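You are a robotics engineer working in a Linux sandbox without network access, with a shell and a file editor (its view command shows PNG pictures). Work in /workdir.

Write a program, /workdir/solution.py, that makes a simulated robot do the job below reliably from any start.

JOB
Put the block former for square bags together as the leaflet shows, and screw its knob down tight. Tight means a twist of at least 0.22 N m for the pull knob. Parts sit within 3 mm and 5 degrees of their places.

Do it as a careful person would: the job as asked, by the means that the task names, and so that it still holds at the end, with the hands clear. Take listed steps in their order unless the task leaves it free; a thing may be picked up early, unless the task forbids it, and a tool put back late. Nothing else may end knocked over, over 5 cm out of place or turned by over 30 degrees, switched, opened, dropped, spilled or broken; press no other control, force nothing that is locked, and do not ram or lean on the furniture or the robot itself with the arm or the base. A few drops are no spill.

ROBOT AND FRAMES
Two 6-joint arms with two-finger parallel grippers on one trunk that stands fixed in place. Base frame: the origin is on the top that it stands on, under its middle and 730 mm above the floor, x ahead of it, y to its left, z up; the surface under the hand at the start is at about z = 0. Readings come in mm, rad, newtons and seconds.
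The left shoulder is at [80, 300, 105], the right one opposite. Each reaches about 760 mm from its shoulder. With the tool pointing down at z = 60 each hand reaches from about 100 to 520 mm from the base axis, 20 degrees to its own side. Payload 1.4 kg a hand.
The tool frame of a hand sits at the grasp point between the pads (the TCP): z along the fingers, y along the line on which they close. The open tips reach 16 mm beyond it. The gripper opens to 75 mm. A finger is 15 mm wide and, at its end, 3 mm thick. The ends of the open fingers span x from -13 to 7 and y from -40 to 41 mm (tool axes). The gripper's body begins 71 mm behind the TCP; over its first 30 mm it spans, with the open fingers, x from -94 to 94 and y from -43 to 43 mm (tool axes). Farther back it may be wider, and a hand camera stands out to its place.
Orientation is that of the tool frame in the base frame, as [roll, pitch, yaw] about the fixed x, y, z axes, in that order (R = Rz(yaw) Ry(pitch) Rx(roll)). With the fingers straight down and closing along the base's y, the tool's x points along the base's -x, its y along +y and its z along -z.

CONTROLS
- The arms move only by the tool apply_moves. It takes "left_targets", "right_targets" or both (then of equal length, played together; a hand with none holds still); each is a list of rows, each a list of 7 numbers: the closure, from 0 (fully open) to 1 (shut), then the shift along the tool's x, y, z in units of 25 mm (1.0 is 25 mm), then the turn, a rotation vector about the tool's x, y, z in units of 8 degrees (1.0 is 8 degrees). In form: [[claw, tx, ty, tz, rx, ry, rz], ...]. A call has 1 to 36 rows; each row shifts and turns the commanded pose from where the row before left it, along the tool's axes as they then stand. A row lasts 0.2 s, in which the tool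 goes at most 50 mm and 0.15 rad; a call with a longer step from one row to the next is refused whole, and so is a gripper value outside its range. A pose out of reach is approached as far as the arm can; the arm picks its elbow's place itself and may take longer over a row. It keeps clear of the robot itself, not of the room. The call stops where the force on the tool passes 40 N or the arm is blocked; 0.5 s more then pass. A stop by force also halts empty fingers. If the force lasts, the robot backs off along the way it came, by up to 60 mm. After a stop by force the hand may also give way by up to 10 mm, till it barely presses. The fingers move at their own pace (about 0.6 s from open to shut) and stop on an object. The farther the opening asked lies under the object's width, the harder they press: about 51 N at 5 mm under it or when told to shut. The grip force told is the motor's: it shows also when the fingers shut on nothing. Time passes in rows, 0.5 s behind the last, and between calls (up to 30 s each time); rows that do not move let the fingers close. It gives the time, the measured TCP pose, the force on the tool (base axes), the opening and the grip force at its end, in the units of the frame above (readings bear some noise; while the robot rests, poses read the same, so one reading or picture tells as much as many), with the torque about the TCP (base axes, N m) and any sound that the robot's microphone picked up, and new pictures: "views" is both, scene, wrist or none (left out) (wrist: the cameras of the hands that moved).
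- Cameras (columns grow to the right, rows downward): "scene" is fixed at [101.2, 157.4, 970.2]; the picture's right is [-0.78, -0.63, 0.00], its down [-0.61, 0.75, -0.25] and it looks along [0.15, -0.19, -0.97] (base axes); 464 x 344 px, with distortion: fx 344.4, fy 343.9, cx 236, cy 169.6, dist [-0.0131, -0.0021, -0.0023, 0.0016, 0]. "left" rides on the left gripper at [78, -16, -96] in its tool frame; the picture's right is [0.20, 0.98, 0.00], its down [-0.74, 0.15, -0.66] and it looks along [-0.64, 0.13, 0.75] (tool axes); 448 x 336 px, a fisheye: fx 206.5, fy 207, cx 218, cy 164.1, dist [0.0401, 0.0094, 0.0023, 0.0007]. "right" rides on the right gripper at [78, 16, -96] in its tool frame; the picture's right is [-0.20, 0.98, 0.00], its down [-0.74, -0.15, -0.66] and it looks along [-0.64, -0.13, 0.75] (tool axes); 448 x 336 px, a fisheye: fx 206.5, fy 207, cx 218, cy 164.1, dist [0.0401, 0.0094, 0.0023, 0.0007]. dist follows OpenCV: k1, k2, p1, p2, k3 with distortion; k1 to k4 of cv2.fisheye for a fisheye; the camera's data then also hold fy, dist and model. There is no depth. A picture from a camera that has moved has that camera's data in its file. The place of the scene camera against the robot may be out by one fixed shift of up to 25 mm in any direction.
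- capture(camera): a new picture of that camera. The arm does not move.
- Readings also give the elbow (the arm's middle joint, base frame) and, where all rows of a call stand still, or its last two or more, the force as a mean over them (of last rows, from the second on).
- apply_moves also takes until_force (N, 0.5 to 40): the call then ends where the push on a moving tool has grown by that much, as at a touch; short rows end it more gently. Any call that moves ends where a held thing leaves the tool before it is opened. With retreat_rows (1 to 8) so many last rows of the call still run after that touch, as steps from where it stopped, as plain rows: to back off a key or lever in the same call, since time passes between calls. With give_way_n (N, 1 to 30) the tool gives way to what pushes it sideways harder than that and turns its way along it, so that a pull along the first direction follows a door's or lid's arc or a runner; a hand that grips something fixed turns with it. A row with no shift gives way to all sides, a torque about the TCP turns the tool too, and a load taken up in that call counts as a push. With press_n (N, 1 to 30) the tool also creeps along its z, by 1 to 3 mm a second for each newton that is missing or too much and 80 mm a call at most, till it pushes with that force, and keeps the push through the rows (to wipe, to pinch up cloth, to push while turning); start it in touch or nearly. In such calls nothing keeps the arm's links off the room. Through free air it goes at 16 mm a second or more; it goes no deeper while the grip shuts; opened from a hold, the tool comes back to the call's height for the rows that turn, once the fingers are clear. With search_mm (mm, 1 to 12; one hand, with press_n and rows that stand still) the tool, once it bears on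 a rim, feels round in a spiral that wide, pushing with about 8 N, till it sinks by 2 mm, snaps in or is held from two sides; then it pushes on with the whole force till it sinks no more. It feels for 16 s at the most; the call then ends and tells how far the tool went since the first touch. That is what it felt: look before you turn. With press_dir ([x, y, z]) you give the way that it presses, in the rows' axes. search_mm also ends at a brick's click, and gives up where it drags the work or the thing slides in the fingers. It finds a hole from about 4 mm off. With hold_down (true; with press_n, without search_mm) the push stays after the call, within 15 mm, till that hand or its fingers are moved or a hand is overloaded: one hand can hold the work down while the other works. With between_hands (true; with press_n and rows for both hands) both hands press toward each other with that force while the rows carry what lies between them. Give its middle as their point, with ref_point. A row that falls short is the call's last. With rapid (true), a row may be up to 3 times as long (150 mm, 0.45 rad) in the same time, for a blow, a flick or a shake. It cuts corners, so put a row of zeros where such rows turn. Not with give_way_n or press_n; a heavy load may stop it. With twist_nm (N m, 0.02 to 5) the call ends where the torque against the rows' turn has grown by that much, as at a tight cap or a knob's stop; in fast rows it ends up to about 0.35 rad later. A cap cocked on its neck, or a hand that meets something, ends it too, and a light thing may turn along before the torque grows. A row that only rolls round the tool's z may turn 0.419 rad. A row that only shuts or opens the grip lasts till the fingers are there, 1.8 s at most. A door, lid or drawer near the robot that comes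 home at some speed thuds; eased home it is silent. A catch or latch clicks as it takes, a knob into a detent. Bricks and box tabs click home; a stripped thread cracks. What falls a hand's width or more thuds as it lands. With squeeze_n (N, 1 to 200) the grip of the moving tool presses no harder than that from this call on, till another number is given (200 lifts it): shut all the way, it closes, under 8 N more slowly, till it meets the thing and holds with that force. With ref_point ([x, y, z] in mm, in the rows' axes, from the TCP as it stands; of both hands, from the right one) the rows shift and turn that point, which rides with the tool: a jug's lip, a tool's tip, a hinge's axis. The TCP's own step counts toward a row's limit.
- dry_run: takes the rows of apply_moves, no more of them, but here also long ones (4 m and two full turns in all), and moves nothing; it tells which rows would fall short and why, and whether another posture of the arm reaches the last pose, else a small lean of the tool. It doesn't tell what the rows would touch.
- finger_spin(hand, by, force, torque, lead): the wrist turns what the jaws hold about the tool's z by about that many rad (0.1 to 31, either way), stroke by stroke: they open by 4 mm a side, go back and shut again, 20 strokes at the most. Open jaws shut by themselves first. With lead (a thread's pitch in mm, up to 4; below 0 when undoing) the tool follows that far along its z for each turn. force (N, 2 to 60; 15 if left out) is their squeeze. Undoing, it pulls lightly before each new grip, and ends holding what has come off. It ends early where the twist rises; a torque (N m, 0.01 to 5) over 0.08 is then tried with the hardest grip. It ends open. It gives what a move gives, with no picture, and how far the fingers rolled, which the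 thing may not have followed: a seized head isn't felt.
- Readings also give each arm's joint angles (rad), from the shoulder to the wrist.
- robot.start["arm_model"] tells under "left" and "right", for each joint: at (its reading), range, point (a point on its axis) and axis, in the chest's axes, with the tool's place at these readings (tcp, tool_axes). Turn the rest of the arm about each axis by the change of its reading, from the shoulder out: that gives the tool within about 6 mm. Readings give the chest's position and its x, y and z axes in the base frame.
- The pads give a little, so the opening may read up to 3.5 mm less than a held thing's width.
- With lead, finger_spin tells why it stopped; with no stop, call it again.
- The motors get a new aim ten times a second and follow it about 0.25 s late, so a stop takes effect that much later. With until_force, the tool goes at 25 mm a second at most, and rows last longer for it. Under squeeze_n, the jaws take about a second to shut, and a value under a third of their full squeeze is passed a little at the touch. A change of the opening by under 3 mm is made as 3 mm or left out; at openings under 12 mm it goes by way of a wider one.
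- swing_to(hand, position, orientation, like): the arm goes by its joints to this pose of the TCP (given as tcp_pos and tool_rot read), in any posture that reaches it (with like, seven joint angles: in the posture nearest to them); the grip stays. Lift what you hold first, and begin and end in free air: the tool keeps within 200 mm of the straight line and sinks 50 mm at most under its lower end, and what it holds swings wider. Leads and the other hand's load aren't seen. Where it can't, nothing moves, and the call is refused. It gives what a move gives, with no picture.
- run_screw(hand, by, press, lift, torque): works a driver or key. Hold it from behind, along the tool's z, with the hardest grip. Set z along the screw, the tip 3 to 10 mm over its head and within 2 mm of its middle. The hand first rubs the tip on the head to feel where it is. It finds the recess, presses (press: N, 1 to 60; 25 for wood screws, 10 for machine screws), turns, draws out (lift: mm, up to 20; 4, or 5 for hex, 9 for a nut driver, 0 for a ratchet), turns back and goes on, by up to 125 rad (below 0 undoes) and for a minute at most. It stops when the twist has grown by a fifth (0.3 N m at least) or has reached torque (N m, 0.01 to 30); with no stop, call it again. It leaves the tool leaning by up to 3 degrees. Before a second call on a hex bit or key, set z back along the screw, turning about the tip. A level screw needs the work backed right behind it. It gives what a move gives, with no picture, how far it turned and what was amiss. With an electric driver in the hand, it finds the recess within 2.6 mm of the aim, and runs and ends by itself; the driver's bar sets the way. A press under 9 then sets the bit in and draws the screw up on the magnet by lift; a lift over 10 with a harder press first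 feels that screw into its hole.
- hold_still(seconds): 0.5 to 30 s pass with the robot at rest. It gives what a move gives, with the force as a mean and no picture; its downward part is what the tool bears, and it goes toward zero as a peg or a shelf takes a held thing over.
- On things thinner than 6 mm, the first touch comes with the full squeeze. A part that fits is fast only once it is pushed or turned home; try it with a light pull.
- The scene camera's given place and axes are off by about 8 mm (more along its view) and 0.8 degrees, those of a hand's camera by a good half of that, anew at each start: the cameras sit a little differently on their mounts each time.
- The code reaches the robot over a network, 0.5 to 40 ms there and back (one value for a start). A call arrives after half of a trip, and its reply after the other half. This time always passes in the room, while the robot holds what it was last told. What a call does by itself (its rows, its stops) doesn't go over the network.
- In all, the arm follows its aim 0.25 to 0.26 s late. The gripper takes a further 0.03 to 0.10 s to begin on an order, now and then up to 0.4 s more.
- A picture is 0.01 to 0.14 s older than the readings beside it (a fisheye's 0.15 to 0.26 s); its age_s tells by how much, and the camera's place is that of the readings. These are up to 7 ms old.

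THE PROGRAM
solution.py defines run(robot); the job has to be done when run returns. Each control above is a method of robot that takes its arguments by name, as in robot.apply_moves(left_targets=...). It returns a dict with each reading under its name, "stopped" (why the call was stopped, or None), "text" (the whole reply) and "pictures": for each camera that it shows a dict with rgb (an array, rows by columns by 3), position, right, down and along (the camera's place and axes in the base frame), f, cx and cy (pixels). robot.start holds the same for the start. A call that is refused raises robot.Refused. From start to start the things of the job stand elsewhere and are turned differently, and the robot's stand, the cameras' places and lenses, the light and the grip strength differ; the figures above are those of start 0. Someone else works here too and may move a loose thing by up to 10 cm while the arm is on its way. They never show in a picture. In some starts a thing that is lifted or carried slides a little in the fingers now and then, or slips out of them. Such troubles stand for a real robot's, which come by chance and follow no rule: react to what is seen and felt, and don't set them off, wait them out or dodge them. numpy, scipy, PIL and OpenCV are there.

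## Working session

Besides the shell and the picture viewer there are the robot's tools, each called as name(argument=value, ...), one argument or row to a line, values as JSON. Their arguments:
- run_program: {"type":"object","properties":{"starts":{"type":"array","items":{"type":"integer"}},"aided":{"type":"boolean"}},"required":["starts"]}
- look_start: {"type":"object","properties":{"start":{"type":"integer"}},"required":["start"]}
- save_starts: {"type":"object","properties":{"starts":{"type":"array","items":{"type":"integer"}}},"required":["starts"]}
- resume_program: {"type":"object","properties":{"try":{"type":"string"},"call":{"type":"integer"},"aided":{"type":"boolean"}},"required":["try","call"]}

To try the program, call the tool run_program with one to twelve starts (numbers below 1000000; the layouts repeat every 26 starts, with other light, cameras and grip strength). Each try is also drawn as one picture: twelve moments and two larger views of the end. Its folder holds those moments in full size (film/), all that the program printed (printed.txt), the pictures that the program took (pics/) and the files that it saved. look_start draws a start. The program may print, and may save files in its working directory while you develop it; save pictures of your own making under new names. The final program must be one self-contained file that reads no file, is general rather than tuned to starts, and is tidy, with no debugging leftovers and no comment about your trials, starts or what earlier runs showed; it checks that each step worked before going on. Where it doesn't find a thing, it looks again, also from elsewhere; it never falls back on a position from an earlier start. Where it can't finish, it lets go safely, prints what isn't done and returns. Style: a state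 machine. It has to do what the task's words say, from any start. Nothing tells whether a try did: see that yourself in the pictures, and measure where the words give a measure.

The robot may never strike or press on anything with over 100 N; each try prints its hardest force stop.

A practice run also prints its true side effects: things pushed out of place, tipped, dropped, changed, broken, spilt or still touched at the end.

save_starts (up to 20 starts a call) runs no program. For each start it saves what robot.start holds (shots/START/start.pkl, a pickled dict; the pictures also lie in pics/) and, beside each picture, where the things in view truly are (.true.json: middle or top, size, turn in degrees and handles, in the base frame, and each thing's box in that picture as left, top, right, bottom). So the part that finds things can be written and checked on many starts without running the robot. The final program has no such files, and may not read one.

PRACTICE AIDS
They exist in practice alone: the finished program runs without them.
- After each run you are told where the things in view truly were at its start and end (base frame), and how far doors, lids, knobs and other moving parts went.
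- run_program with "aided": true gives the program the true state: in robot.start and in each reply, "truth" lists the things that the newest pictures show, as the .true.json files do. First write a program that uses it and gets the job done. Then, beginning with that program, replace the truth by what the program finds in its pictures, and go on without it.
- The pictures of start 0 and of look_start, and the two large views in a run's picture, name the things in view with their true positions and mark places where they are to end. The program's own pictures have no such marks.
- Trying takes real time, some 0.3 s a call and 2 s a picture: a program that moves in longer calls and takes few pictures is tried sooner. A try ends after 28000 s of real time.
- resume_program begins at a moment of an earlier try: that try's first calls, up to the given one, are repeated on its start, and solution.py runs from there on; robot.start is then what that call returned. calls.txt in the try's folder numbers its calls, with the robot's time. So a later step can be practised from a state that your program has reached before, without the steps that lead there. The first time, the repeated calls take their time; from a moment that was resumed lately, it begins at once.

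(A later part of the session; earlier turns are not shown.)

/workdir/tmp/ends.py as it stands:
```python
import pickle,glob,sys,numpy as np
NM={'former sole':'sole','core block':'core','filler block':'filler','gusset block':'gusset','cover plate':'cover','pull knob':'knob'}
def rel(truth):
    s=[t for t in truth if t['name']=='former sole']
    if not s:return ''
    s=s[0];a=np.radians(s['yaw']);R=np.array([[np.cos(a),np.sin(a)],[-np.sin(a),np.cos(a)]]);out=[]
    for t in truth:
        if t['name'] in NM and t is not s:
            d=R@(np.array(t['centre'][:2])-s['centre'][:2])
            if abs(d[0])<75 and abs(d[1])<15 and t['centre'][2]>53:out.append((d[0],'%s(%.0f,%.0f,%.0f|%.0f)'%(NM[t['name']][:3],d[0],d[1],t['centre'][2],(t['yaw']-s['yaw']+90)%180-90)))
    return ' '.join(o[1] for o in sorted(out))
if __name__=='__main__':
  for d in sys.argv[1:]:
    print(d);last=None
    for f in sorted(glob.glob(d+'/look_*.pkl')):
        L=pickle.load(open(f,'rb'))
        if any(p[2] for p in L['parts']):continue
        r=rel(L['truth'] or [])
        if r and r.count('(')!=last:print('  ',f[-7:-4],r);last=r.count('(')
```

run_program(
  starts=[246,239,225,233,238,232,227,686,248,250,223,272],
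)

```text
start 246: the program ran to its end; ended at 1064 s after 586 calls; force stops 0; side effects: none; picture: runs/056_start246/film.png
truly, at the start (base frame, mm): former sole middle [332.0, 498.0, 63.0], turned 119.0 degrees; core block middle [338.0, 153.0, 50.0], turned 17.0 degrees; filler block middle [538.0, 319.0, 50.0], turned 16.0 degrees; gusset block middle [373.0, 239.0, 50.0], turned -52.0 degrees; filler block middle [254.0, 48.0, 50.0], turned -129.0 degrees; gusset block middle [428.0, 116.0, 50.0], turned -172.0 degrees; cover plate middle [232.0, 304.0, 6.0], turned 110.0 degrees; pull knob middle [421.0, 307.0, 18.0], turned 83.0 degrees; leaflet middle [609.0, 39.0, 133.0], turned -131.0 degrees
truly, at the end (base frame, mm): former sole middle [153.0, -53.0, 63.0], turned -96.0 degrees; core block middle [152.0, -54.0, 56.0], turned -97.0 degrees; filler block middle [156.0, -19.0, 56.0], turned 83.0 degrees; gusset block middle [159.0, 2.0, 56.0], turned 83.0 degrees; cover plate middle [153.0, -54.0, 112.0], turned 85.0 degrees; pull knob middle [153.0, -53.0, 135.0], turned -108.0 degrees

start 239: the program ran to its end; ended at 964 s after 534 calls; force stops 0; side effects: none; picture: runs/056_start239/film.png
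truly, at the start (base frame, mm): former sole middle [394.0, 232.0, 63.0], turned 166.0 degrees; core block middle [512.0, 483.0, 50.0], turned -18.0 degrees; filler block middle [397.0, 457.0, 50.0], turned -154.0 degrees; gusset block middle [309.0, 93.0, 50.0], turned -106.0 degrees; filler block middle [13.0, 136.0, 50.0], turned -71.0 degrees; gusset block middle [215.0, 1.0, 50.0], turned 39.0 degrees; cover plate middle [190.0, 214.0, 6.0], turned 16.0 degrees; pull knob middle [535.0, 240.0, 18.0], turned -104.0 degrees; leaflet middle [538.0, -15.0, 133.0], turned -141.0 degrees
truly, at the end (base frame, mm): former sole middle [191.0, -36.0, 63.0], turned 63.0 degrees; core block middle [190.0, -35.0, 56.0], turned -117.0 degrees; filler block middle [206.0, -3.0, 56.0], turned 64.0 degrees; gusset block middle [164.0, -85.0, 56.0], turned -117.0 degrees; filler block middle [174.0, -66.0, 56.0], turned -117.0 degrees; gusset block middle [215.0, 16.0, 56.0], turned 64.0 degrees; cover plate middle [191.0, -35.0, 112.0], turned -117.0 degrees; pull knob middle [191.0, -36.0, 135.0], turned 16.0 degrees

start 225: the program ran to its end; ended at 954 s after 545 calls; force stops 0; side effects: none; picture: runs/056_start225/film.png
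truly, at the start (base frame, mm): former sole middle [466.0, 254.0, 63.0], turned 25.0 degrees; core block middle [307.0, 192.0, 50.0], turned 180.0 degrees; filler block middle [581.0, 317.0, 50.0], turned 112.0 degrees; gusset block middle [485.0, 85.0, 50.0], turned 41.0 degrees; filler block middle [385.0, 122.0, 50.0], turned 135.0 degrees; gusset block middle [128.0, -38.0, 50.0], turned -108.0 degrees; cover plate middle [142.0, 56.0, 6.0], turned -46.0 degrees; pull knob middle [399.0, 356.0, 18.0], turned 113.0 degrees; leaflet middle [598.0, -34.0, 133.0], turned -139.0 degrees
truly, at the end (base frame, mm): former sole middle [284.0, 46.0, 63.0], turned -70.0 degrees; core block middle [284.0, 45.0, 56.0], turned 111.0 degrees; filler block middle [296.0, 13.0, 56.0], turned -69.0 degrees; gusset block middle [265.0, 98.0, 56.0], turned 111.0 degrees; filler block middle [272.0, 78.0, 56.0], turned 111.0 degrees; gusset block middle [304.0, -7.0, 56.0], turned -69.0 degrees; cover plate middle [285.0, 46.0, 112.0], turned -70.0 degrees; pull knob middle [284.0, 46.0, 135.0], turned -52.0 degrees

start 233: the program ran to its end; ended at 1225 s after 670 calls; force stops 0; side effects: none; picture: runs/056_start233/film.png
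truly, at the start (base frame, mm): former sole middle [383.0, -16.0, 63.0], turned -166.0 degrees; core block middle [655.0, 75.0, 50.0], turned -142.0 degrees; filler block middle [385.0, 170.0, 50.0], turned 33.0 degrees; gusset block middle [484.0, -149.0, 50.0], turned -69.0 degrees; filler block middle [260.0, -122.0, 50.0], turned 89.0 degrees; gusset block middle [117.0, -81.0, 50.0], turned -176.0 degrees; cover plate middle [245.0, 86.0, 6.0], turned 3.0 degrees; pull knob middle [455.0, 140.0, 18.0], turned 154.0 degrees; leaflet middle [479.0, -334.0, 133.0], turned -177.0 degrees
truly, at the end (base frame, mm): former sole middle [267.0, 45.0, 63.0], turned 104.0 degrees; core block middle [268.0, 44.0, 56.0], turned 105.0 degrees; filler block middle [277.0, 10.0, 56.0], turned -75.0 degrees; gusset block middle [282.0, -10.0, 56.0], turned -75.0 degrees; filler block middle [259.0, 78.0, 56.0], turned 105.0 degrees; gusset block middle [254.0, 98.0, 56.0], turned 105.0 degrees; cover plate middle [268.0, 44.0, 112.0], turned -75.0 degrees; pull knob middle [267.0, 45.0, 135.0], turned 30.0 degrees; leaflet middle [479.0, -334.0, 133.0], turned -177.0 degrees

start 238: the program ran to its end; ended at 1145 s after 610 calls; force stops 0; side effects: none; picture: runs/056_start238/film.png
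truly, at the start (base frame, mm): former sole middle [307.0, -340.0, 63.0], turned -62.0 degrees; core block middle [557.0, -250.0, 50.0], turned 105.0 degrees; filler block middle [308.0, -59.0, 50.0], turned -49.0 degrees; gusset block middle [279.0, 73.0, 50.0], turned -15.0 degrees; filler block middle [568.0, -370.0, 50.0], turned -119.0 degrees; gusset block middle [371.0, -480.0, 50.0], turned -103.0 degrees; cover plate middle [344.0, -180.0, 6.0], turned -34.0 degrees; pull knob middle [175.0, -6.0, 18.0], turned -175.0 degrees; banded white bag stack middle [247.0, 474.0, 19.0], turned 47.0 degrees; leaflet middle [617.0, 82.0, 133.0], turned -43.0 degrees
truly, at the end (base frame, mm): former sole middle [184.0, 32.0, 63.0], turned 81.0 degrees; core block middle [184.0, 33.0, 56.0], turned 81.0 degrees; filler block middle [189.0, 69.0, 56.0], turned 81.0 degrees; gusset block middle [174.0, -23.0, 56.0], turned -99.0 degrees; filler block middle [178.0, -2.0, 56.0], turned -99.0 degrees; gusset block middle [193.0, 90.0, 56.0], turned 80.0 degrees; cover plate middle [185.0, 33.0, 112.0], turned 81.0 degrees; banded white bag stack middle [247.0, 474.0, 19.0], turned 47.0 degrees

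start 232: the program ran to its end; ended at 1039 s after 567 calls; force stops 0; side effects: none; picture: runs/056_start232/film.png
truly, at the start (base frame, mm): former sole middle [323.0, -29.0, 63.0], turned -76.0 degrees; core block middle [469.0, -213.0, 50.0], turned -29.0 degrees; filler block middle [220.0, 39.0, 50.0], turned -96.0 degrees; gusset block middle [245.0, -137.0, 50.0], turned 11.0 degrees; filler block middle [368.0, -347.0, 50.0], turned -127.0 degrees; gusset block middle [524.0, -354.0, 50.0], turned -59.0 degrees; cover plate middle [523.0, -481.0, 6.0], turned 60.0 degrees; pull knob middle [377.0, -243.0, 18.0], turned 103.0 degrees; banded white bag stack middle [247.0, 474.0, 19.0], turned 47.0 degrees; leaflet middle [699.0, -9.0, 133.0], turned -40.0 degrees
truly, at the end (base frame, mm): former sole middle [334.0, -1.0, 63.0], turned -114.0 degrees; core block middle [334.0, -1.0, 56.0], turned 65.0 degrees; filler block middle [349.0, 31.0, 56.0], turned 65.0 degrees; gusset block middle [312.0, -53.0, 56.0], turned -115.0 degrees; filler block middle [320.0, -33.0, 56.0], turned -115.0 degrees; gusset block middle [358.0, 50.0, 56.0], turned 65.0 degrees; cover plate middle [334.0, -1.0, 112.0], turned 66.0 degrees; pull knob middle [334.0, -1.0, 135.0], turned 51.0 degrees; banded white bag stack middle [247.0, 474.0, 19.0], turned 47.0 degrees

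start 227: the program ran to its end; ended at 1144 s after 630 calls; force stops 0; side effects: none; picture: runs/056_start227/film.png
truly, at the start (base frame, mm): former sole middle [319.0, 239.0, 63.0], turned -12.0 degrees; core block middle [461.0, 322.0, 50.0], turned 179.0 degrees; filler block middle [478.0, 178.0, 50.0], turned 82.0 degrees; gusset block middle [697.0, 346.0, 50.0], turned -127.0 degrees; filler block middle [280.0, 119.0, 50.0], turned -51.0 degrees; gusset block middle [368.0, 139.0, 50.0], turned 131.0 degrees; cover plate middle [95.0, 115.0, 6.0], turned 26.0 degrees; pull knob middle [369.0, 525.0, 18.0], turned 68.0 degrees; leaflet middle [622.0, 56.0, 133.0], turned -144.0 degrees
truly, at the end (base frame, mm): former sole middle [214.0, -59.0, 63.0], turned -80.0 degrees; core block middle [214.0, -59.0, 56.0], turned 101.0 degrees; filler block middle [207.0, -25.0, 56.0], turned 101.0 degrees; gusset block middle [225.0, -115.0, 56.0], turned -79.0 degrees; filler block middle [221.0, -93.0, 56.0], turned -79.0 degrees; gusset block middle [204.0, -4.0, 56.0], turned 101.0 degrees; cover plate middle [214.0, -58.0, 112.0], turned 102.0 degrees; pull knob middle [214.0, -59.0, 135.0], turned -89.0 degrees

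start 686: the program ran to its end; ended at 1202 s after 609 calls; force stops 0; side effects: none; picture: runs/056_start686/film.png
truly, at the start (base frame, mm): former sole middle [253.0, 30.0, 63.0], turned 70.0 degrees; core block middle [190.0, 113.0, 50.0], turned -149.0 degrees; filler block middle [456.0, 280.0, 50.0], turned 11.0 degrees; gusset block middle [104.0, -82.0, 50.0], turned 155.0 degrees; filler block middle [161.0, -125.0, 50.0], turned -6.0 degrees; gusset block middle [45.0, 137.0, 50.0], turned 1.0 degrees; cover plate middle [337.0, -119.0, 6.0], turned -160.0 degrees; pull knob middle [216.0, 384.0, 18.0], turned -173.0 degrees; leaflet middle [462.0, -261.0, 133.0], turned -134.0 degrees
truly, at the end (base frame, mm): former sole middle [278.0, 11.0, 63.0], turned 67.0 degrees; core block middle [279.0, 11.0, 56.0], turned -113.0 degrees; filler block middle [265.0, -21.0, 56.0], turned -113.0 degrees; gusset block middle [302.0, 64.0, 56.0], turned 67.0 degrees; filler block middle [293.0, 44.0, 56.0], turned 67.0 degrees; gusset block middle [257.0, -40.0, 56.0], turned -112.0 degrees; cover plate middle [278.0, 11.0, 112.0], turned -113.0 degrees; pull knob middle [278.0, 11.0, 135.0], turned 24.0 degrees; leaflet middle [462.0, -261.0, 133.0], turned -134.0 degrees

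start 248: the program ran to its end; ended at 1029 s after 576 calls; force stops 0; side effects: none; picture: runs/056_start248/film.png
truly, at the start (base frame, mm): former sole middle [461.0, 54.0, 63.0], turned 147.0 degrees; core block middle [180.0, 87.0, 50.0], turned -122.0 degrees; filler block middle [319.0, 144.0, 50.0], turned 142.0 degrees; gusset block middle [315.0, 341.0, 50.0], turned -117.0 degrees; filler block middle [201.0, -15.0, 50.0], turned 45.0 degrees; gusset block middle [198.0, -145.0, 50.0], turned 153.0 degrees; cover plate middle [319.0, -147.0, 6.0], turned 43.0 degrees; pull knob middle [531.0, 214.0, 18.0], turned 10.0 degrees; leaflet middle [482.0, -241.0, 133.0], turned -134.0 degrees
truly, at the end (base frame, mm): former sole middle [312.0, 47.0, 63.0], turned 105.0 degrees; core block middle [311.0, 46.0, 56.0], turned -75.0 degrees; filler block middle [302.0, 80.0, 56.0], turned 105.0 degrees; gusset block middle [296.0, 100.0, 56.0], turned 105.0 degrees; filler block middle [320.0, 12.0, 56.0], turned -75.0 degrees; gusset block middle [324.0, -8.0, 56.0], turned -75.0 degrees; cover plate middle [311.0, 47.0, 112.0], turned 105.0 degrees; pull knob middle [312.0, 47.0, 135.0], turned -63.0 degrees; leaflet middle [482.0, -241.0, 133.0], turned -134.0 degrees

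start 250: the program ran to its end; ended at 935 s after 527 calls; force stops 0; side effects: none; picture: runs/056_start250/film.png
truly, at the start (base frame, mm): former sole middle [545.0, 316.0, 63.0], turned 36.0 degrees; core block middle [485.0, 432.0, 50.0], turned 74.0 degrees; filler block middle [281.0, 232.0, 50.0], turned 32.0 degrees; gusset block middle [398.0, 287.0, 50.0], turned 102.0 degrees; filler block middle [364.0, -24.0, 50.0], turned 107.0 degrees; gusset block middle [275.0, 112.0, 50.0], turned 80.0 degrees; cover plate middle [111.0, -159.0, 6.0], turned -64.0 degrees; pull knob middle [470.0, -27.0, 18.0], turned -45.0 degrees; leaflet middle [597.0, -132.0, 133.0], turned -133.0 degrees
truly, at the end (base frame, mm): former sole middle [205.0, -23.0, 63.0], turned -81.0 degrees; core block middle [204.0, -23.0, 56.0], turned -81.0 degrees; filler block middle [210.0, -59.0, 56.0], turned -81.0 degrees; gusset block middle [214.0, -81.0, 56.0], turned -81.0 degrees; filler block middle [199.0, 12.0, 56.0], turned 100.0 degrees; gusset block middle [195.0, 33.0, 56.0], turned 100.0 degrees; cover plate middle [205.0, -23.0, 112.0], turned -81.0 degrees; pull knob middle [205.0, -23.0, 135.0], turned -33.0 degrees

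start 223: the program ran to its end; ended at 860 s after 486 calls; force stops 0; side effects: none; picture: runs/056_start223/film.png
truly, at the start (base frame, mm): former sole middle [393.0, 11.0, 63.0], turned -53.0 degrees; core block middle [220.0, 221.0, 50.0], turned -160.0 degrees; filler block middle [362.0, 155.0, 50.0], turned 90.0 degrees; gusset block middle [283.0, 72.0, 50.0], turned 6.0 degrees; filler block middle [259.0, -192.0, 50.0], turned 166.0 degrees; gusset block middle [220.0, -56.0, 50.0], turned 16.0 degrees; cover plate middle [399.0, -174.0, 6.0], turned 81.0 degrees; pull knob middle [327.0, 227.0, 18.0], turned 77.0 degrees; leaflet middle [594.0, 53.0, 133.0], turned -87.0 degrees; banded white bag stack middle [610.0, 560.0, 19.0], turned 2.0 degrees
truly, at the end (base frame, mm): former sole middle [161.0, 72.0, 63.0], turned -107.0 degrees; core block middle [161.0, 72.0, 56.0], turned 73.0 degrees; filler block middle [172.0, 106.0, 56.0], turned 72.0 degrees; gusset block middle [144.0, 18.0, 56.0], turned -108.0 degrees; filler block middle [150.0, 39.0, 56.0], turned -108.0 degrees; gusset block middle [178.0, 126.0, 56.0], turned 72.0 degrees; cover plate middle [161.0, 72.0, 112.0], turned 73.0 degrees; pull knob middle [161.0, 72.0, 135.0], turned -85.0 degrees

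start 272: the program ran to its end; ended at 1112 s after 607 calls; force stops 0; side effects: none; picture: runs/056_start272/film.png
truly, at the start (base frame, mm): former sole middle [332.0, 498.0, 63.0], turned 119.0 degrees; core block middle [338.0, 153.0, 50.0], turned 17.0 degrees; filler block middle [538.0, 319.0, 50.0], turned 16.0 degrees; gusset block middle [373.0, 239.0, 50.0], turned -52.0 degrees; filler block middle [254.0, 48.0, 50.0], turned -129.0 degrees; gusset block middle [428.0, 116.0, 50.0], turned -172.0 degrees; cover plate middle [232.0, 304.0, 6.0], turned 110.0 degrees; pull knob middle [421.0, 307.0, 18.0], turned 83.0 degrees; leaflet middle [609.0, 39.0, 133.0], turned -131.0 degrees
truly, at the end (base frame, mm): former sole middle [156.0, -55.0, 63.0], turned -93.0 degrees; core block middle [156.0, -56.0, 56.0], turned -94.0 degrees; gusset block middle [152.0, -112.0, 56.0], turned -94.0 degrees; filler block middle [158.0, -21.0, 56.0], turned 86.0 degrees; gusset block middle [160.0, 0.0, 56.0], turned 86.0 degrees; cover plate middle [156.0, -56.0, 112.0], turned 87.0 degrees; pull knob middle [156.0, -55.0, 135.0], turned -103.0 degrees
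```

```bash
cd /workdir && python3 tmp/sm.py 056; cat runs/056*/log.txt | grep NOTE | sed 's/^\[[^]]*\] //; s/[0-9.]\+/N/g' | sort | uniq -c | sort -rn | head -20
```

```text
== 056_start223 39:lSOL 63:lCOR 107:lFIL 148:rFIL 191:rGUS 232:lGUS~ 257:lGUS 303:rCOV 337:lKNO T 
   477 The former is put together, and its knob is tight with 0.44 N m. (real 1006 s cpu 88, 12 strokes)
== 056_start225 39:lSOL 63:lCOR 110:lFIL 158:lFIL~ 182:lFIL 225:lGUS miss 281:lGUS~ 305:lGUS 349:lCOV 385:lKNO T 
   535 The former is put together, and its knob is tight with 0.47 N m. (real 1086 s cpu 84, 13 strokes)
== 056_start227 37:lSOL 61:lCOR 107:lFIL miss 179:lFIL miss miss 255:lGUS miss miss miss 348:lGUS~ 372:lGUS 425:lCOV 463:lKNO T 
   621 The former is put together, and its knob is tight with 0.45 N m. (real 1264 s cpu 90, 13 strokes)
== 056_start232 39:lSOL 63:rCOR 132:rFIL 172:lFIL~ 197:rFIL 241:rGUS 285:lGUS 344:rCOV 392:rKNO T 
   558 The former is put together, and its knob is tight with 0.43 N m. (real 1120 s cpu 80, 13 strokes)
== 056_start233 29:lCOV~ SLIP 50:lCOV~ 74:lSOL 98:lCOR~ 122:lCOR 166:lFIL 222:lFIL miss 280:rGUS~ 305:lGUS 365:lGUS~ 390:lGUS SLIP 412:lGUS 462:lCOV 506:lKNO T 
   656 The former is put together, and its knob is tight with 0.43 N m. (real 1278 s cpu 149, 13 strokes)
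== 056_start238 39:lKNO~ 63:rSOL 88:rCOR~ 112:lCOR 159:rFIL 212:rFIL 256:rGUS 325:lGUS 376:rCOV 411:rKNO T 
   600 The former is put together, and its knob is tight with 0.47 N m. (real 1193 s cpu 86, 14 strokes)
== 056_start239 37:rGUS~ 61:lSOL 86:lCOR 133:lFIL 173:lFIL 219:lGUS 265:rGUS 315:lCOV 355:lKNO T 
   525 The former is put together, and its knob is tight with 0.44 N m. (real 1045 s cpu 75, 15 strokes)
== 056_start246 33:lSOL 59:lCOR 129:lFIL 169:lFIL~ 193:rFIL 240:lGUS 281:lGUS 329:lCOV 365:lKNO T 
   577 The former is put together, and its knob is tight with 0.43 N m. (real 1143 s cpu 77, 19 strokes)
== 056_start248 37:lFIL~ 61:lSOL 85:lCOR 133:lFIL 177:rFIL~ 202:lFIL 251:lGUS 292:lGUS~ 316:rGUS 368:rCOV 406:lKNO T 
   565 The former is put together, and its knob is tight with 0.51 N m. (real 1133 s cpu 108, 13 strokes)
== 056_start250 39:lSOL 63:lCOR 106:lFIL 148:lFIL 194:lGUS 235:lGUS 281:rCOV~ 285:rCOV~ 309:rCOV 349:rKNO miss T 
   517 The former is put together, and its knob is tight with 0.46 N m. (real 1048 s cpu 85, 13 strokes)
== 056_start272 33:lSOL 59:lCOR 105:lFIL miss 173:lFIL~ 197:rFIL 248:lGUS 294:lGUS 340:lCOV 377:lKNO T T 
   598 The former is put together, and its knob is tight with 0.44 N m. (real 1184 s cpu 79, 18 strokes)
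== 056_start686 seek 61:lSOL 85:lCOR 132:rFIL 179:lFIL miss 236:rGUS 280:lGUS~ 305:lGUS miss 
   370 the first gusset does not sit right 370:rGUS 400:rCOV 438:lKNO T 
   599 The former is put together, and its knob is tight with 0.45 N m. (real 1290 s cpu 157, 13 strokes)
```

```bash
cd /workdir && sed -n 6,16p devhooks.py; grep -h -A2 -B2 "REPLY" runs/056_start233/log.txt | cut -c1-200 | head -30; grep -c NOTE runs/056*/log.txt
```

```text
def print(*a):say('>>',*a)
_call=Rig.call
def call(self,control,**k):
    r=_call(self,control,**k);DEV['calls']+=1;DEV['t']=r['t'];DEV['last']=r
    if r.get('pictures') and r.get('truth') is not None:DEV['truth']=r['truth']
    for l in r['text'].split('\n'):
        if l and not l.startswith(('t:','left_','right_','chest ','stops so far','stopped in')) and 'joints allow a turn' not in l:say('NOTE',l[:200])
    if 'out of reach' in r['text']:say('REACH',[l for l in r['text'].split('\n') if 'reach' in l])
    if r['stopped'] or r.get('sound') or r.get('sounds') or 'heard' in r['text'] or 'sound' in r['text']:say('REPLY',control,r['stopped'],[l for l in r['text'].split('\n') if 'heard' in l])
    return r
Rig.call=call
[36 t79] look 9 l cov s0.93 c0.97 u3 
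[40 t84]   creep True 4 1,-1.5,0.2 0.9,0.3,1.8 1.7,0.7,-0.8 -0.5,-0.1,-0.1
[43 t89] REPLY apply_moves stopped in row 3 (left hand): the held thing left the tool; the commanded pose is now the measured one []
[43 t89] >> grasp: the left arm stopped: stopped in row 3 (left hand): the held thing left the tool; the commanded pose is now the measured one
[43 t89] STATE recover
--
[400 t707]   creep True 4 1.7,-0,-0.5 0.3,0.9,0.2 -1.4,-1.3,-0.3 -0.7,0.9,0.2
[403 t711]   creep True 2 -1,2.5,-0.9 0.8,-2.1,2.5
[404 t712] REPLY apply_moves stopped in row 1 (left hand): the held thing left the tool; the commanded pose is now the measured one []
[404 t712] >> grasp: the left arm stopped: stopped in row 1 (left hand): the held thing left the tool; the commanded pose is now the measured one
[404 t712] STATE recover
--
[637 t1189] look 116 l kno= s0.84 c0.69 u1, cov= s0.85 c0.96 u1, fil= s0.80 c0.83 u1, cor= s0.83 c0.87 u0, gus= s0.86 c0.90 u0, sol= s0.97 c-9.52 u0, fil= s0.82 c0.84 u0, gus= s0.94 c0.92 u1 
[638 t1192]   settle miss 0.6 0.1,0.6,-0.5
[641 t1199] REPLY apply_moves stopped in row 17 (left hand): the torque grew by the amount asked; the commanded pose is now the measured one []
[644 t1202]   wound 1861 twist 0.00
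[644 t1202] STATE tighten
runs/056_start223/log.txt:0
runs/056_start225/log.txt:0
runs/056_start227/log.txt:0
runs/056_start232/log.txt:0
runs/056_start233/log.txt:0
runs/056_start238/log.txt:0
runs/056_start239/log.txt:0
runs/056_start246/log.txt:0
runs/056_start248/log.txt:0
runs/056_start250/log.txt:0
runs/056_start272/log.txt:0
runs/056_start686/log.txt:0
```

View /workdir/runs/056_start238/film.png

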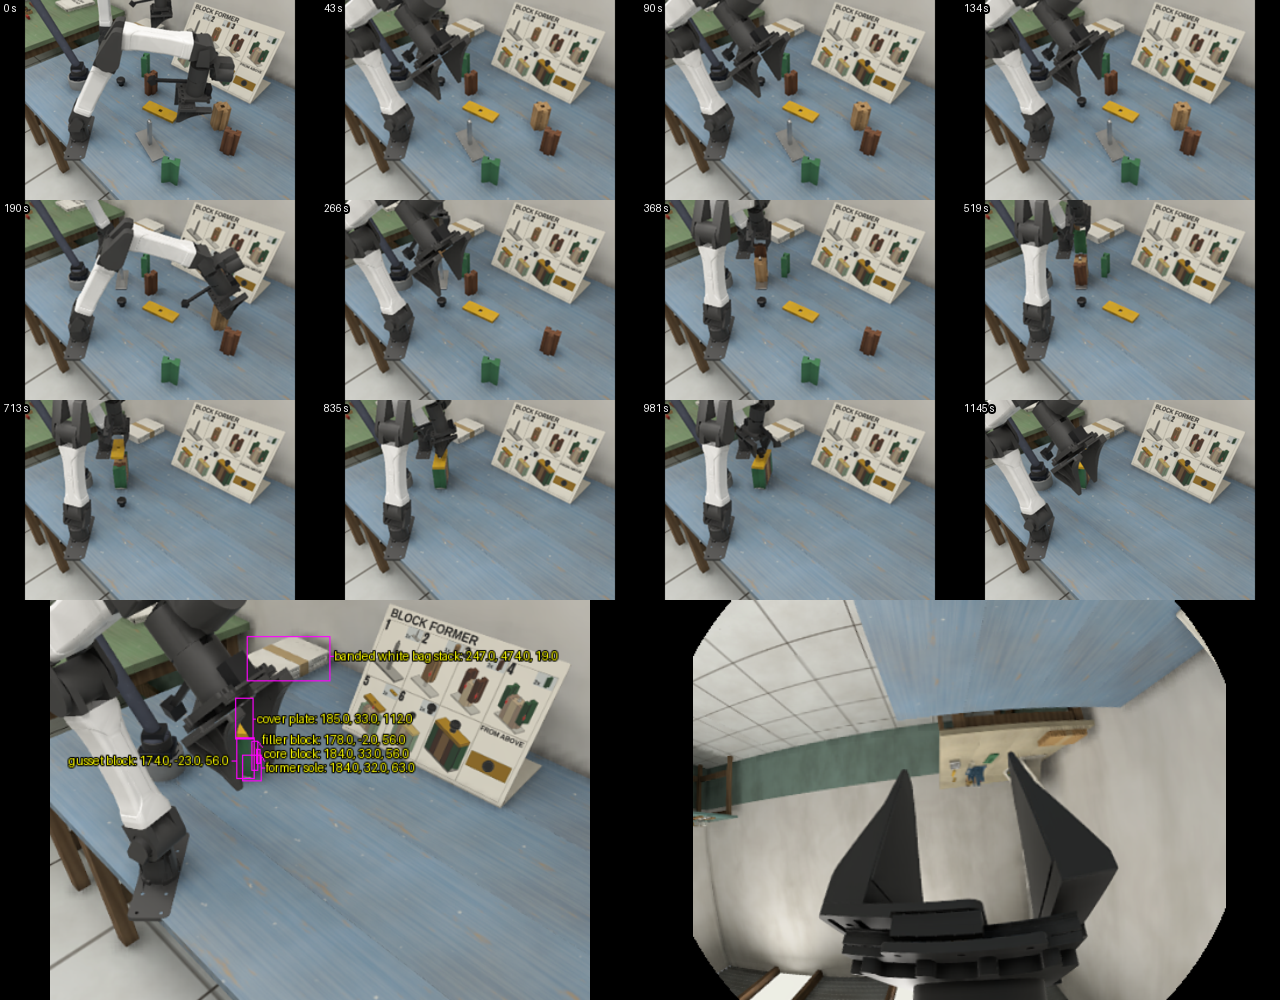

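run_program(
  starts=[219,221,217,200,205,214],
)

```text
start 219: the program ran to its end; ended at 989 s after 554 calls; force stops 0; side effects: none; picture: runs/057_start219/film.png
truly, at the start (base frame, mm): former sole middle [309.0, 120.0, 63.0], turned 24.0 degrees; core block middle [259.0, 245.0, 50.0], turned -177.0 degrees; filler block middle [350.0, 259.0, 50.0], turned -50.0 degrees; gusset block middle [430.0, 12.0, 50.0], turned -45.0 degrees; filler block middle [523.0, -271.0, 50.0], turned -45.0 degrees; gusset block middle [336.0, 19.0, 50.0], turned 10.0 degrees; cover plate middle [146.0, -135.0, 6.0], turned 164.0 degrees; pull knob middle [160.0, 315.0, 18.0], turned 104.0 degrees; leaflet middle [625.0, 25.0, 133.0], turned -88.0 degrees; banded white bag stack middle [660.0, 610.0, 19.0], turned 2.0 degrees
truly, at the end (base frame, mm): former sole middle [216.0, 13.0, 63.0], turned -93.0 degrees; core block middle [216.0, 13.0, 56.0], turned 87.0 degrees; filler block middle [215.0, -22.0, 56.0], turned -93.0 degrees; gusset block middle [214.0, -43.0, 56.0], turned -93.0 degrees; filler block middle [218.0, 48.0, 56.0], turned 87.0 degrees; gusset block middle [219.0, 69.0, 56.0], turned 87.0 degrees; cover plate middle [216.0, 13.0, 112.0], turned 86.0 degrees; pull knob middle [216.0, 13.0, 135.0], turned 70.0 degrees

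start 221: the program ran to its end; ended at 1091 s after 609 calls; force stops 0; side effects: none; picture: runs/057_start221/film.png
truly, at the start (base frame, mm): former sole middle [224.0, 202.0, 63.0], turned -9.0 degrees; core block middle [229.0, 64.0, 50.0], turned 8.0 degrees; filler block middle [227.0, -70.0, 50.0], turned 60.0 degrees; gusset block middle [309.0, 352.0, 50.0], turned 0.0 degrees; filler block middle [324.0, 13.0, 50.0], turned -16.0 degrees; gusset block middle [207.0, -225.0, 50.0], turned 83.0 degrees; cover plate middle [396.0, -210.0, 6.0], turned -142.0 degrees; pull knob middle [454.0, 173.0, 18.0], turned 53.0 degrees; leaflet middle [653.0, -45.0, 133.0], turned -93.0 degrees; banded white bag stack middle [660.0, 510.0, 19.0], turned 2.0 degrees
truly, at the end (base frame, mm): former sole middle [154.0, 45.0, 63.0], turned -104.0 degrees; core block middle [154.0, 45.0, 56.0], turned -104.0 degrees; filler block middle [163.0, 79.0, 56.0], turned 75.0 degrees; gusset block middle [140.0, -11.0, 56.0], turned -104.0 degrees; filler block middle [145.0, 10.0, 56.0], turned -104.0 degrees; gusset block middle [169.0, 100.0, 56.0], turned 75.0 degrees; cover plate middle [154.0, 45.0, 112.0], turned -104.0 degrees; pull knob middle [154.0, 45.0, 135.0], turned 179.0 degrees

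start 217: the program ran to its end; ended at 943 s after 515 calls; force stops 0; side effects: none; picture: runs/057_start217/film.png
truly, at the start (base frame, mm): former sole middle [225.0, -62.0, 63.0], turned -135.0 degrees; core block middle [484.0, -51.0, 50.0], turned 151.0 degrees; filler block middle [467.0, 209.0, 50.0], turned 36.0 degrees; gusset block middle [170.0, -210.0, 50.0], turned 179.0 degrees; filler block middle [276.0, -182.0, 50.0], turned -83.0 degrees; gusset block middle [321.0, -369.0, 50.0], turned 93.0 degrees; cover plate middle [391.0, -184.0, 6.0], turned -55.0 degrees; pull knob middle [381.0, 38.0, 18.0], turned 141.0 degrees; leaflet middle [652.0, -202.0, 133.0], turned -95.0 degrees; banded white bag stack middle [660.0, 410.0, 19.0], turned 2.0 degrees
truly, at the end (base frame, mm): former sole middle [190.0, 14.0, 63.0], turned -119.0 degrees; core block middle [190.0, 15.0, 56.0], turned 61.0 degrees; filler block middle [208.0, 45.0, 56.0], turned 61.0 degrees; gusset block middle [163.0, -34.0, 56.0], turned -119.0 degrees; filler block middle [173.0, -16.0, 56.0], turned -119.0 degrees; gusset block middle [218.0, 64.0, 56.0], turned 61.0 degrees; cover plate middle [191.0, 14.0, 112.0], turned 61.0 degrees; pull knob middle [190.0, 14.0, 135.0], turned 33.0 degrees

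start 200: the program ran to its end; ended at 939 s after 532 calls; force stops 0; side effects: none; picture: runs/057_start200/film.png
truly, at the start (base frame, mm): former sole middle [185.0, 40.0, 63.0], turned -103.0 degrees; core block middle [283.0, 173.0, 50.0], turned 82.0 degrees; filler block middle [436.0, 235.0, 50.0], turned -133.0 degrees; gusset block middle [299.0, 351.0, 50.0], turned 158.0 degrees; filler block middle [303.0, 82.0, 50.0], turned -48.0 degrees; gusset block middle [437.0, 89.0, 50.0], turned -19.0 degrees; cover plate middle [406.0, -38.0, 6.0], turned 102.0 degrees; pull knob middle [170.0, 268.0, 18.0], turned 98.0 degrees; leaflet middle [636.0, 202.0, 133.0], turned -97.0 degrees
truly, at the end (base frame, mm): former sole middle [234.0, -35.0, 63.0], turned -50.0 degrees; core block middle [234.0, -35.0, 56.0], turned 130.0 degrees; filler block middle [211.0, -9.0, 56.0], turned 130.0 degrees; gusset block middle [198.0, 7.0, 56.0], turned 130.0 degrees; filler block middle [257.0, -62.0, 56.0], turned -50.0 degrees; gusset block middle [271.0, -78.0, 56.0], turned -50.0 degrees; cover plate middle [234.0, -35.0, 112.0], turned 130.0 degrees; pull knob middle [234.0, -35.0, 135.0], turned 114.0 degrees

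start 205: the program ran to its end; ended at 902 s after 501 calls; force stops 0; side effects: none; picture: runs/057_start205/film.png
truly, at the start (base frame, mm): former sole middle [457.0, -149.0, 63.0], turned 110.0 degrees; core block middle [449.0, 142.0, 50.0], turned -168.0 degrees; filler block middle [172.0, 187.0, 50.0], turned -126.0 degrees; gusset block middle [368.0, 210.0, 50.0], turned 119.0 degrees; filler block middle [212.0, -174.0, 50.0], turned -119.0 degrees; gusset block middle [357.0, -226.0, 50.0], turned -102.0 degrees; cover plate middle [283.0, -343.0, 6.0], turned -147.0 degrees; pull knob middle [207.0, 126.0, 18.0], turned -90.0 degrees; leaflet middle [660.0, 56.0, 133.0], turned -93.0 degrees; banded white bag stack middle [660.0, 510.0, 19.0], turned 2.0 degrees
truly, at the end (base frame, mm): former sole middle [277.0, -20.0, 63.0], turned 87.0 degrees; core block middle [277.0, -20.0, 56.0], turned 87.0 degrees; filler block middle [279.0, 15.0, 56.0], turned 87.0 degrees; gusset block middle [280.0, 36.0, 56.0], turned 87.0 degrees; filler block middle [275.0, -55.0, 56.0], turned -93.0 degrees; gusset block middle [273.0, -76.0, 56.0], turned -93.0 degrees; cover plate middle [277.0, -20.0, 112.0], turned -93.0 degrees; pull knob middle [277.0, -20.0, 135.0], turned -111.0 degrees

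start 214: the program ran to its end; ended at 959 s after 546 calls; force stops 0; side effects: none; picture: runs/057_start214/film.png
truly, at the start (base frame, mm): former sole middle [276.0, 100.0, 63.0], turned -83.0 degrees; core block middle [219.0, 271.0, 50.0], turned 22.0 degrees; filler block middle [478.0, 319.0, 50.0], turned -157.0 degrees; gusset block middle [380.0, 10.0, 50.0], turned 9.0 degrees; filler block middle [291.0, -207.0, 50.0], turned -86.0 degrees; gusset block middle [361.0, -324.0, 50.0], turned -7.0 degrees; cover plate middle [180.0, -85.0, 6.0], turned -131.0 degrees; pull knob middle [204.0, 92.0, 18.0], turned -8.0 degrees; banded white bag stack middle [660.0, 510.0, 19.0], turned 2.0 degrees; leaflet middle [653.0, -20.0, 133.0], turned -89.0 degrees
truly, at the end (base frame, mm): former sole middle [224.0, -47.0, 63.0], turned -77.0 degrees; core block middle [223.0, -48.0, 56.0], turned -77.0 degrees; filler block middle [215.0, -13.0, 56.0], turned 104.0 degrees; gusset block middle [236.0, -103.0, 56.0], turned -77.0 degrees; filler block middle [231.0, -82.0, 56.0], turned -77.0 degrees; gusset block middle [210.0, 8.0, 56.0], turned 104.0 degrees; cover plate middle [224.0, -47.0, 112.0], turned -77.0 degrees; pull knob middle [224.0, -47.0, 135.0], turned -126.0 degrees
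```

```bash
cd /workdir && python3 tmp/sm.py 057; cat runs/057*/log.txt | grep NOTE | head; for r in runs/05[67]*; do echo $r $(grep -o "[a-z]*\* FAIL[^,]*" $r/log.txt | tr '\n' ';') "| knob in hand:" $(grep -o "kno\* s[0-9.]*" $r/log.txt | cut -c7- | sort | head -3| tr '\n' ' ') "| blocks:" $(grep -o "\(fil\|gus\|cor\|cov\|sol\)\* s[0-9.]*" $r/log.txt | sort -k2 | head -2| tr '\n' ' '); done
```

```text
== 057_start200 39:lSOL 63:lCOR 118:lFIL 161:lFIL 209:lGUS 257:lGUS 307:lCOV 342:lKNO~ 366:lKNO T 
   523 The former is put together, and its knob is tight with 0.46 N m. (real 940 s cpu 84, 13 strokes)
== 057_start205 39:rSOL 63:lCOR 116:lFIL 170:lFIL 215:rGUS 261:lGUS 306:rCOV 345:rKNO T 
   493 The former is put together, and its knob is tight with 0.44 N m. (real 896 s cpu 79, 13 strokes)
== 057_start214 37:rCOV~ 61:lSOL 86:lCOR 133:lFIL 173:rFIL 228:rGUS 272:lGUS 321:rCOV 
   328 grasp: the cover is no longer seen 333:rCOV 368:rKNO miss T 
   536 The former is put together, and its knob is tight with 0.47 N m. (real 938 s cpu 84, 13 strokes)
== 057_start217 39:lSOL 63:lCOR 106:rFIL 149:lFIL~ 174:lFIL 218:rGUS 264:rGUS 310:rCOV 351:rKNO T 
   506 The former is put together, and its knob is tight with 0.44 N m. (real 952 s cpu 85, 13 strokes)
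== 057_start219 37:lSOL 61:lCOR 117:lFIL 158:rFIL 206:lGUS 247:lGUS~ 271:lGUS 320:lCOV 357:lKNO~ 
   371 grasp: the knob is not seen in the hand put_away 
   383 release: the knob is not seen where it was put 388:lKNO T 
   544 The former is put together, and its knob is tight with 0.49 N m. (real 962 s cpu 96, 13 strokes)
== 057_start221 39:lCOR~ 63:lSOL 87:lCOR 
   101 grasp: the core is not seen in the hand put_away 113:rCOR 167:lFIL 208:lFIL 261:lGUS 307:rGUS~ 311:rGUS 358:rCOV 395:lKNO miss miss miss T 
   599 The former is put together, and its knob is tight with 0.44 N m. (real 1088 s cpu 118, 13 strokes)
runs/056_start223 gus* FAIL s0.75 c0.16 u0 ; | knob in hand: 0.71 0.75 0.76 | blocks: fil* s0.66 fil* s0.69
runs/056_start225 gus* FAIL s0.83 c0.16 u2 ; | knob in hand: 0.66 0.68 0.73 | blocks: gus* s0.61 fil* s0.69
runs/056_start227 gus* FAIL s0.92 c-0.09 u0 ; | knob in hand: 0.75 0.77 0.77 | blocks: gus* s0.64 gus* s0.69
runs/056_start232 gus* FAIL s0.57 c0.20 u5 ;gus* FAIL s0.25 c0.02 u0 ; | knob in hand: 0.65 0.65 0.68 | blocks: fil* s0.65 fil* s0.70
runs/056_start233 | knob in hand: 0.73 0.76 0.79 | blocks: gus* s0.61 gus* s0.63
runs/056_start238 | knob in hand: 0.65 0.68 0.68 | blocks: fil* s0.68 fil* s0.75
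runs/056_start239 | knob in hand: 0.59 0.60 0.68 | blocks: fil* s0.64 fil* s0.71
runs/056_start246 | knob in hand: 0.62 0.63 0.64 | blocks: gus* s0.62 gus* s0.68
runs/056_start248 | knob in hand: 0.73 0.73 0.74 | blocks: gus* s0.50 gus* s0.65
runs/056_start250 | knob in hand: 0.67 0.70 0.72 | blocks: gus* s0.70 gus* s0.74
runs/056_start272 | knob in hand: 0.62 0.66 0.67 | blocks: gus* s0.72 gus* s0.72
runs/056_start686 fil* FAIL s0.77 c0.27 u2 ; | knob in hand: 0.63 0.64 0.69 | blocks: gus* s0.63 gus* s0.67
runs/057_start200 | knob in hand: 0.65 0.66 0.73 | blocks: gus* s0.69 fil* s0.78
runs/057_start205 | knob in hand: 0.68 0.75 0.80 | blocks: gus* s0.62 gus* s0.62
runs/057_start214 | knob in hand: 0.58 0.66 0.67 | blocks: fil* s0.67 fil* s0.67
runs/057_start217 | knob in hand: 0.67 0.69 0.75 | blocks: gus* s0.57 gus* s0.62
runs/057_start219 gus* FAIL s0.53 c0.95 u0;kno* FAIL s0.65 c0.25 u2 ;kno* FAIL s0.69 c0.29 u3; | knob in hand: 0.54 0.55 0.63 | blocks: gus* s0.63 gus* s0.64
runs/057_start221 cor* FAIL s0.43 c0.49 u1; | knob in hand: 0.53 0.56 0.57 | blocks: fil* s0.64 fil* s0.64
```

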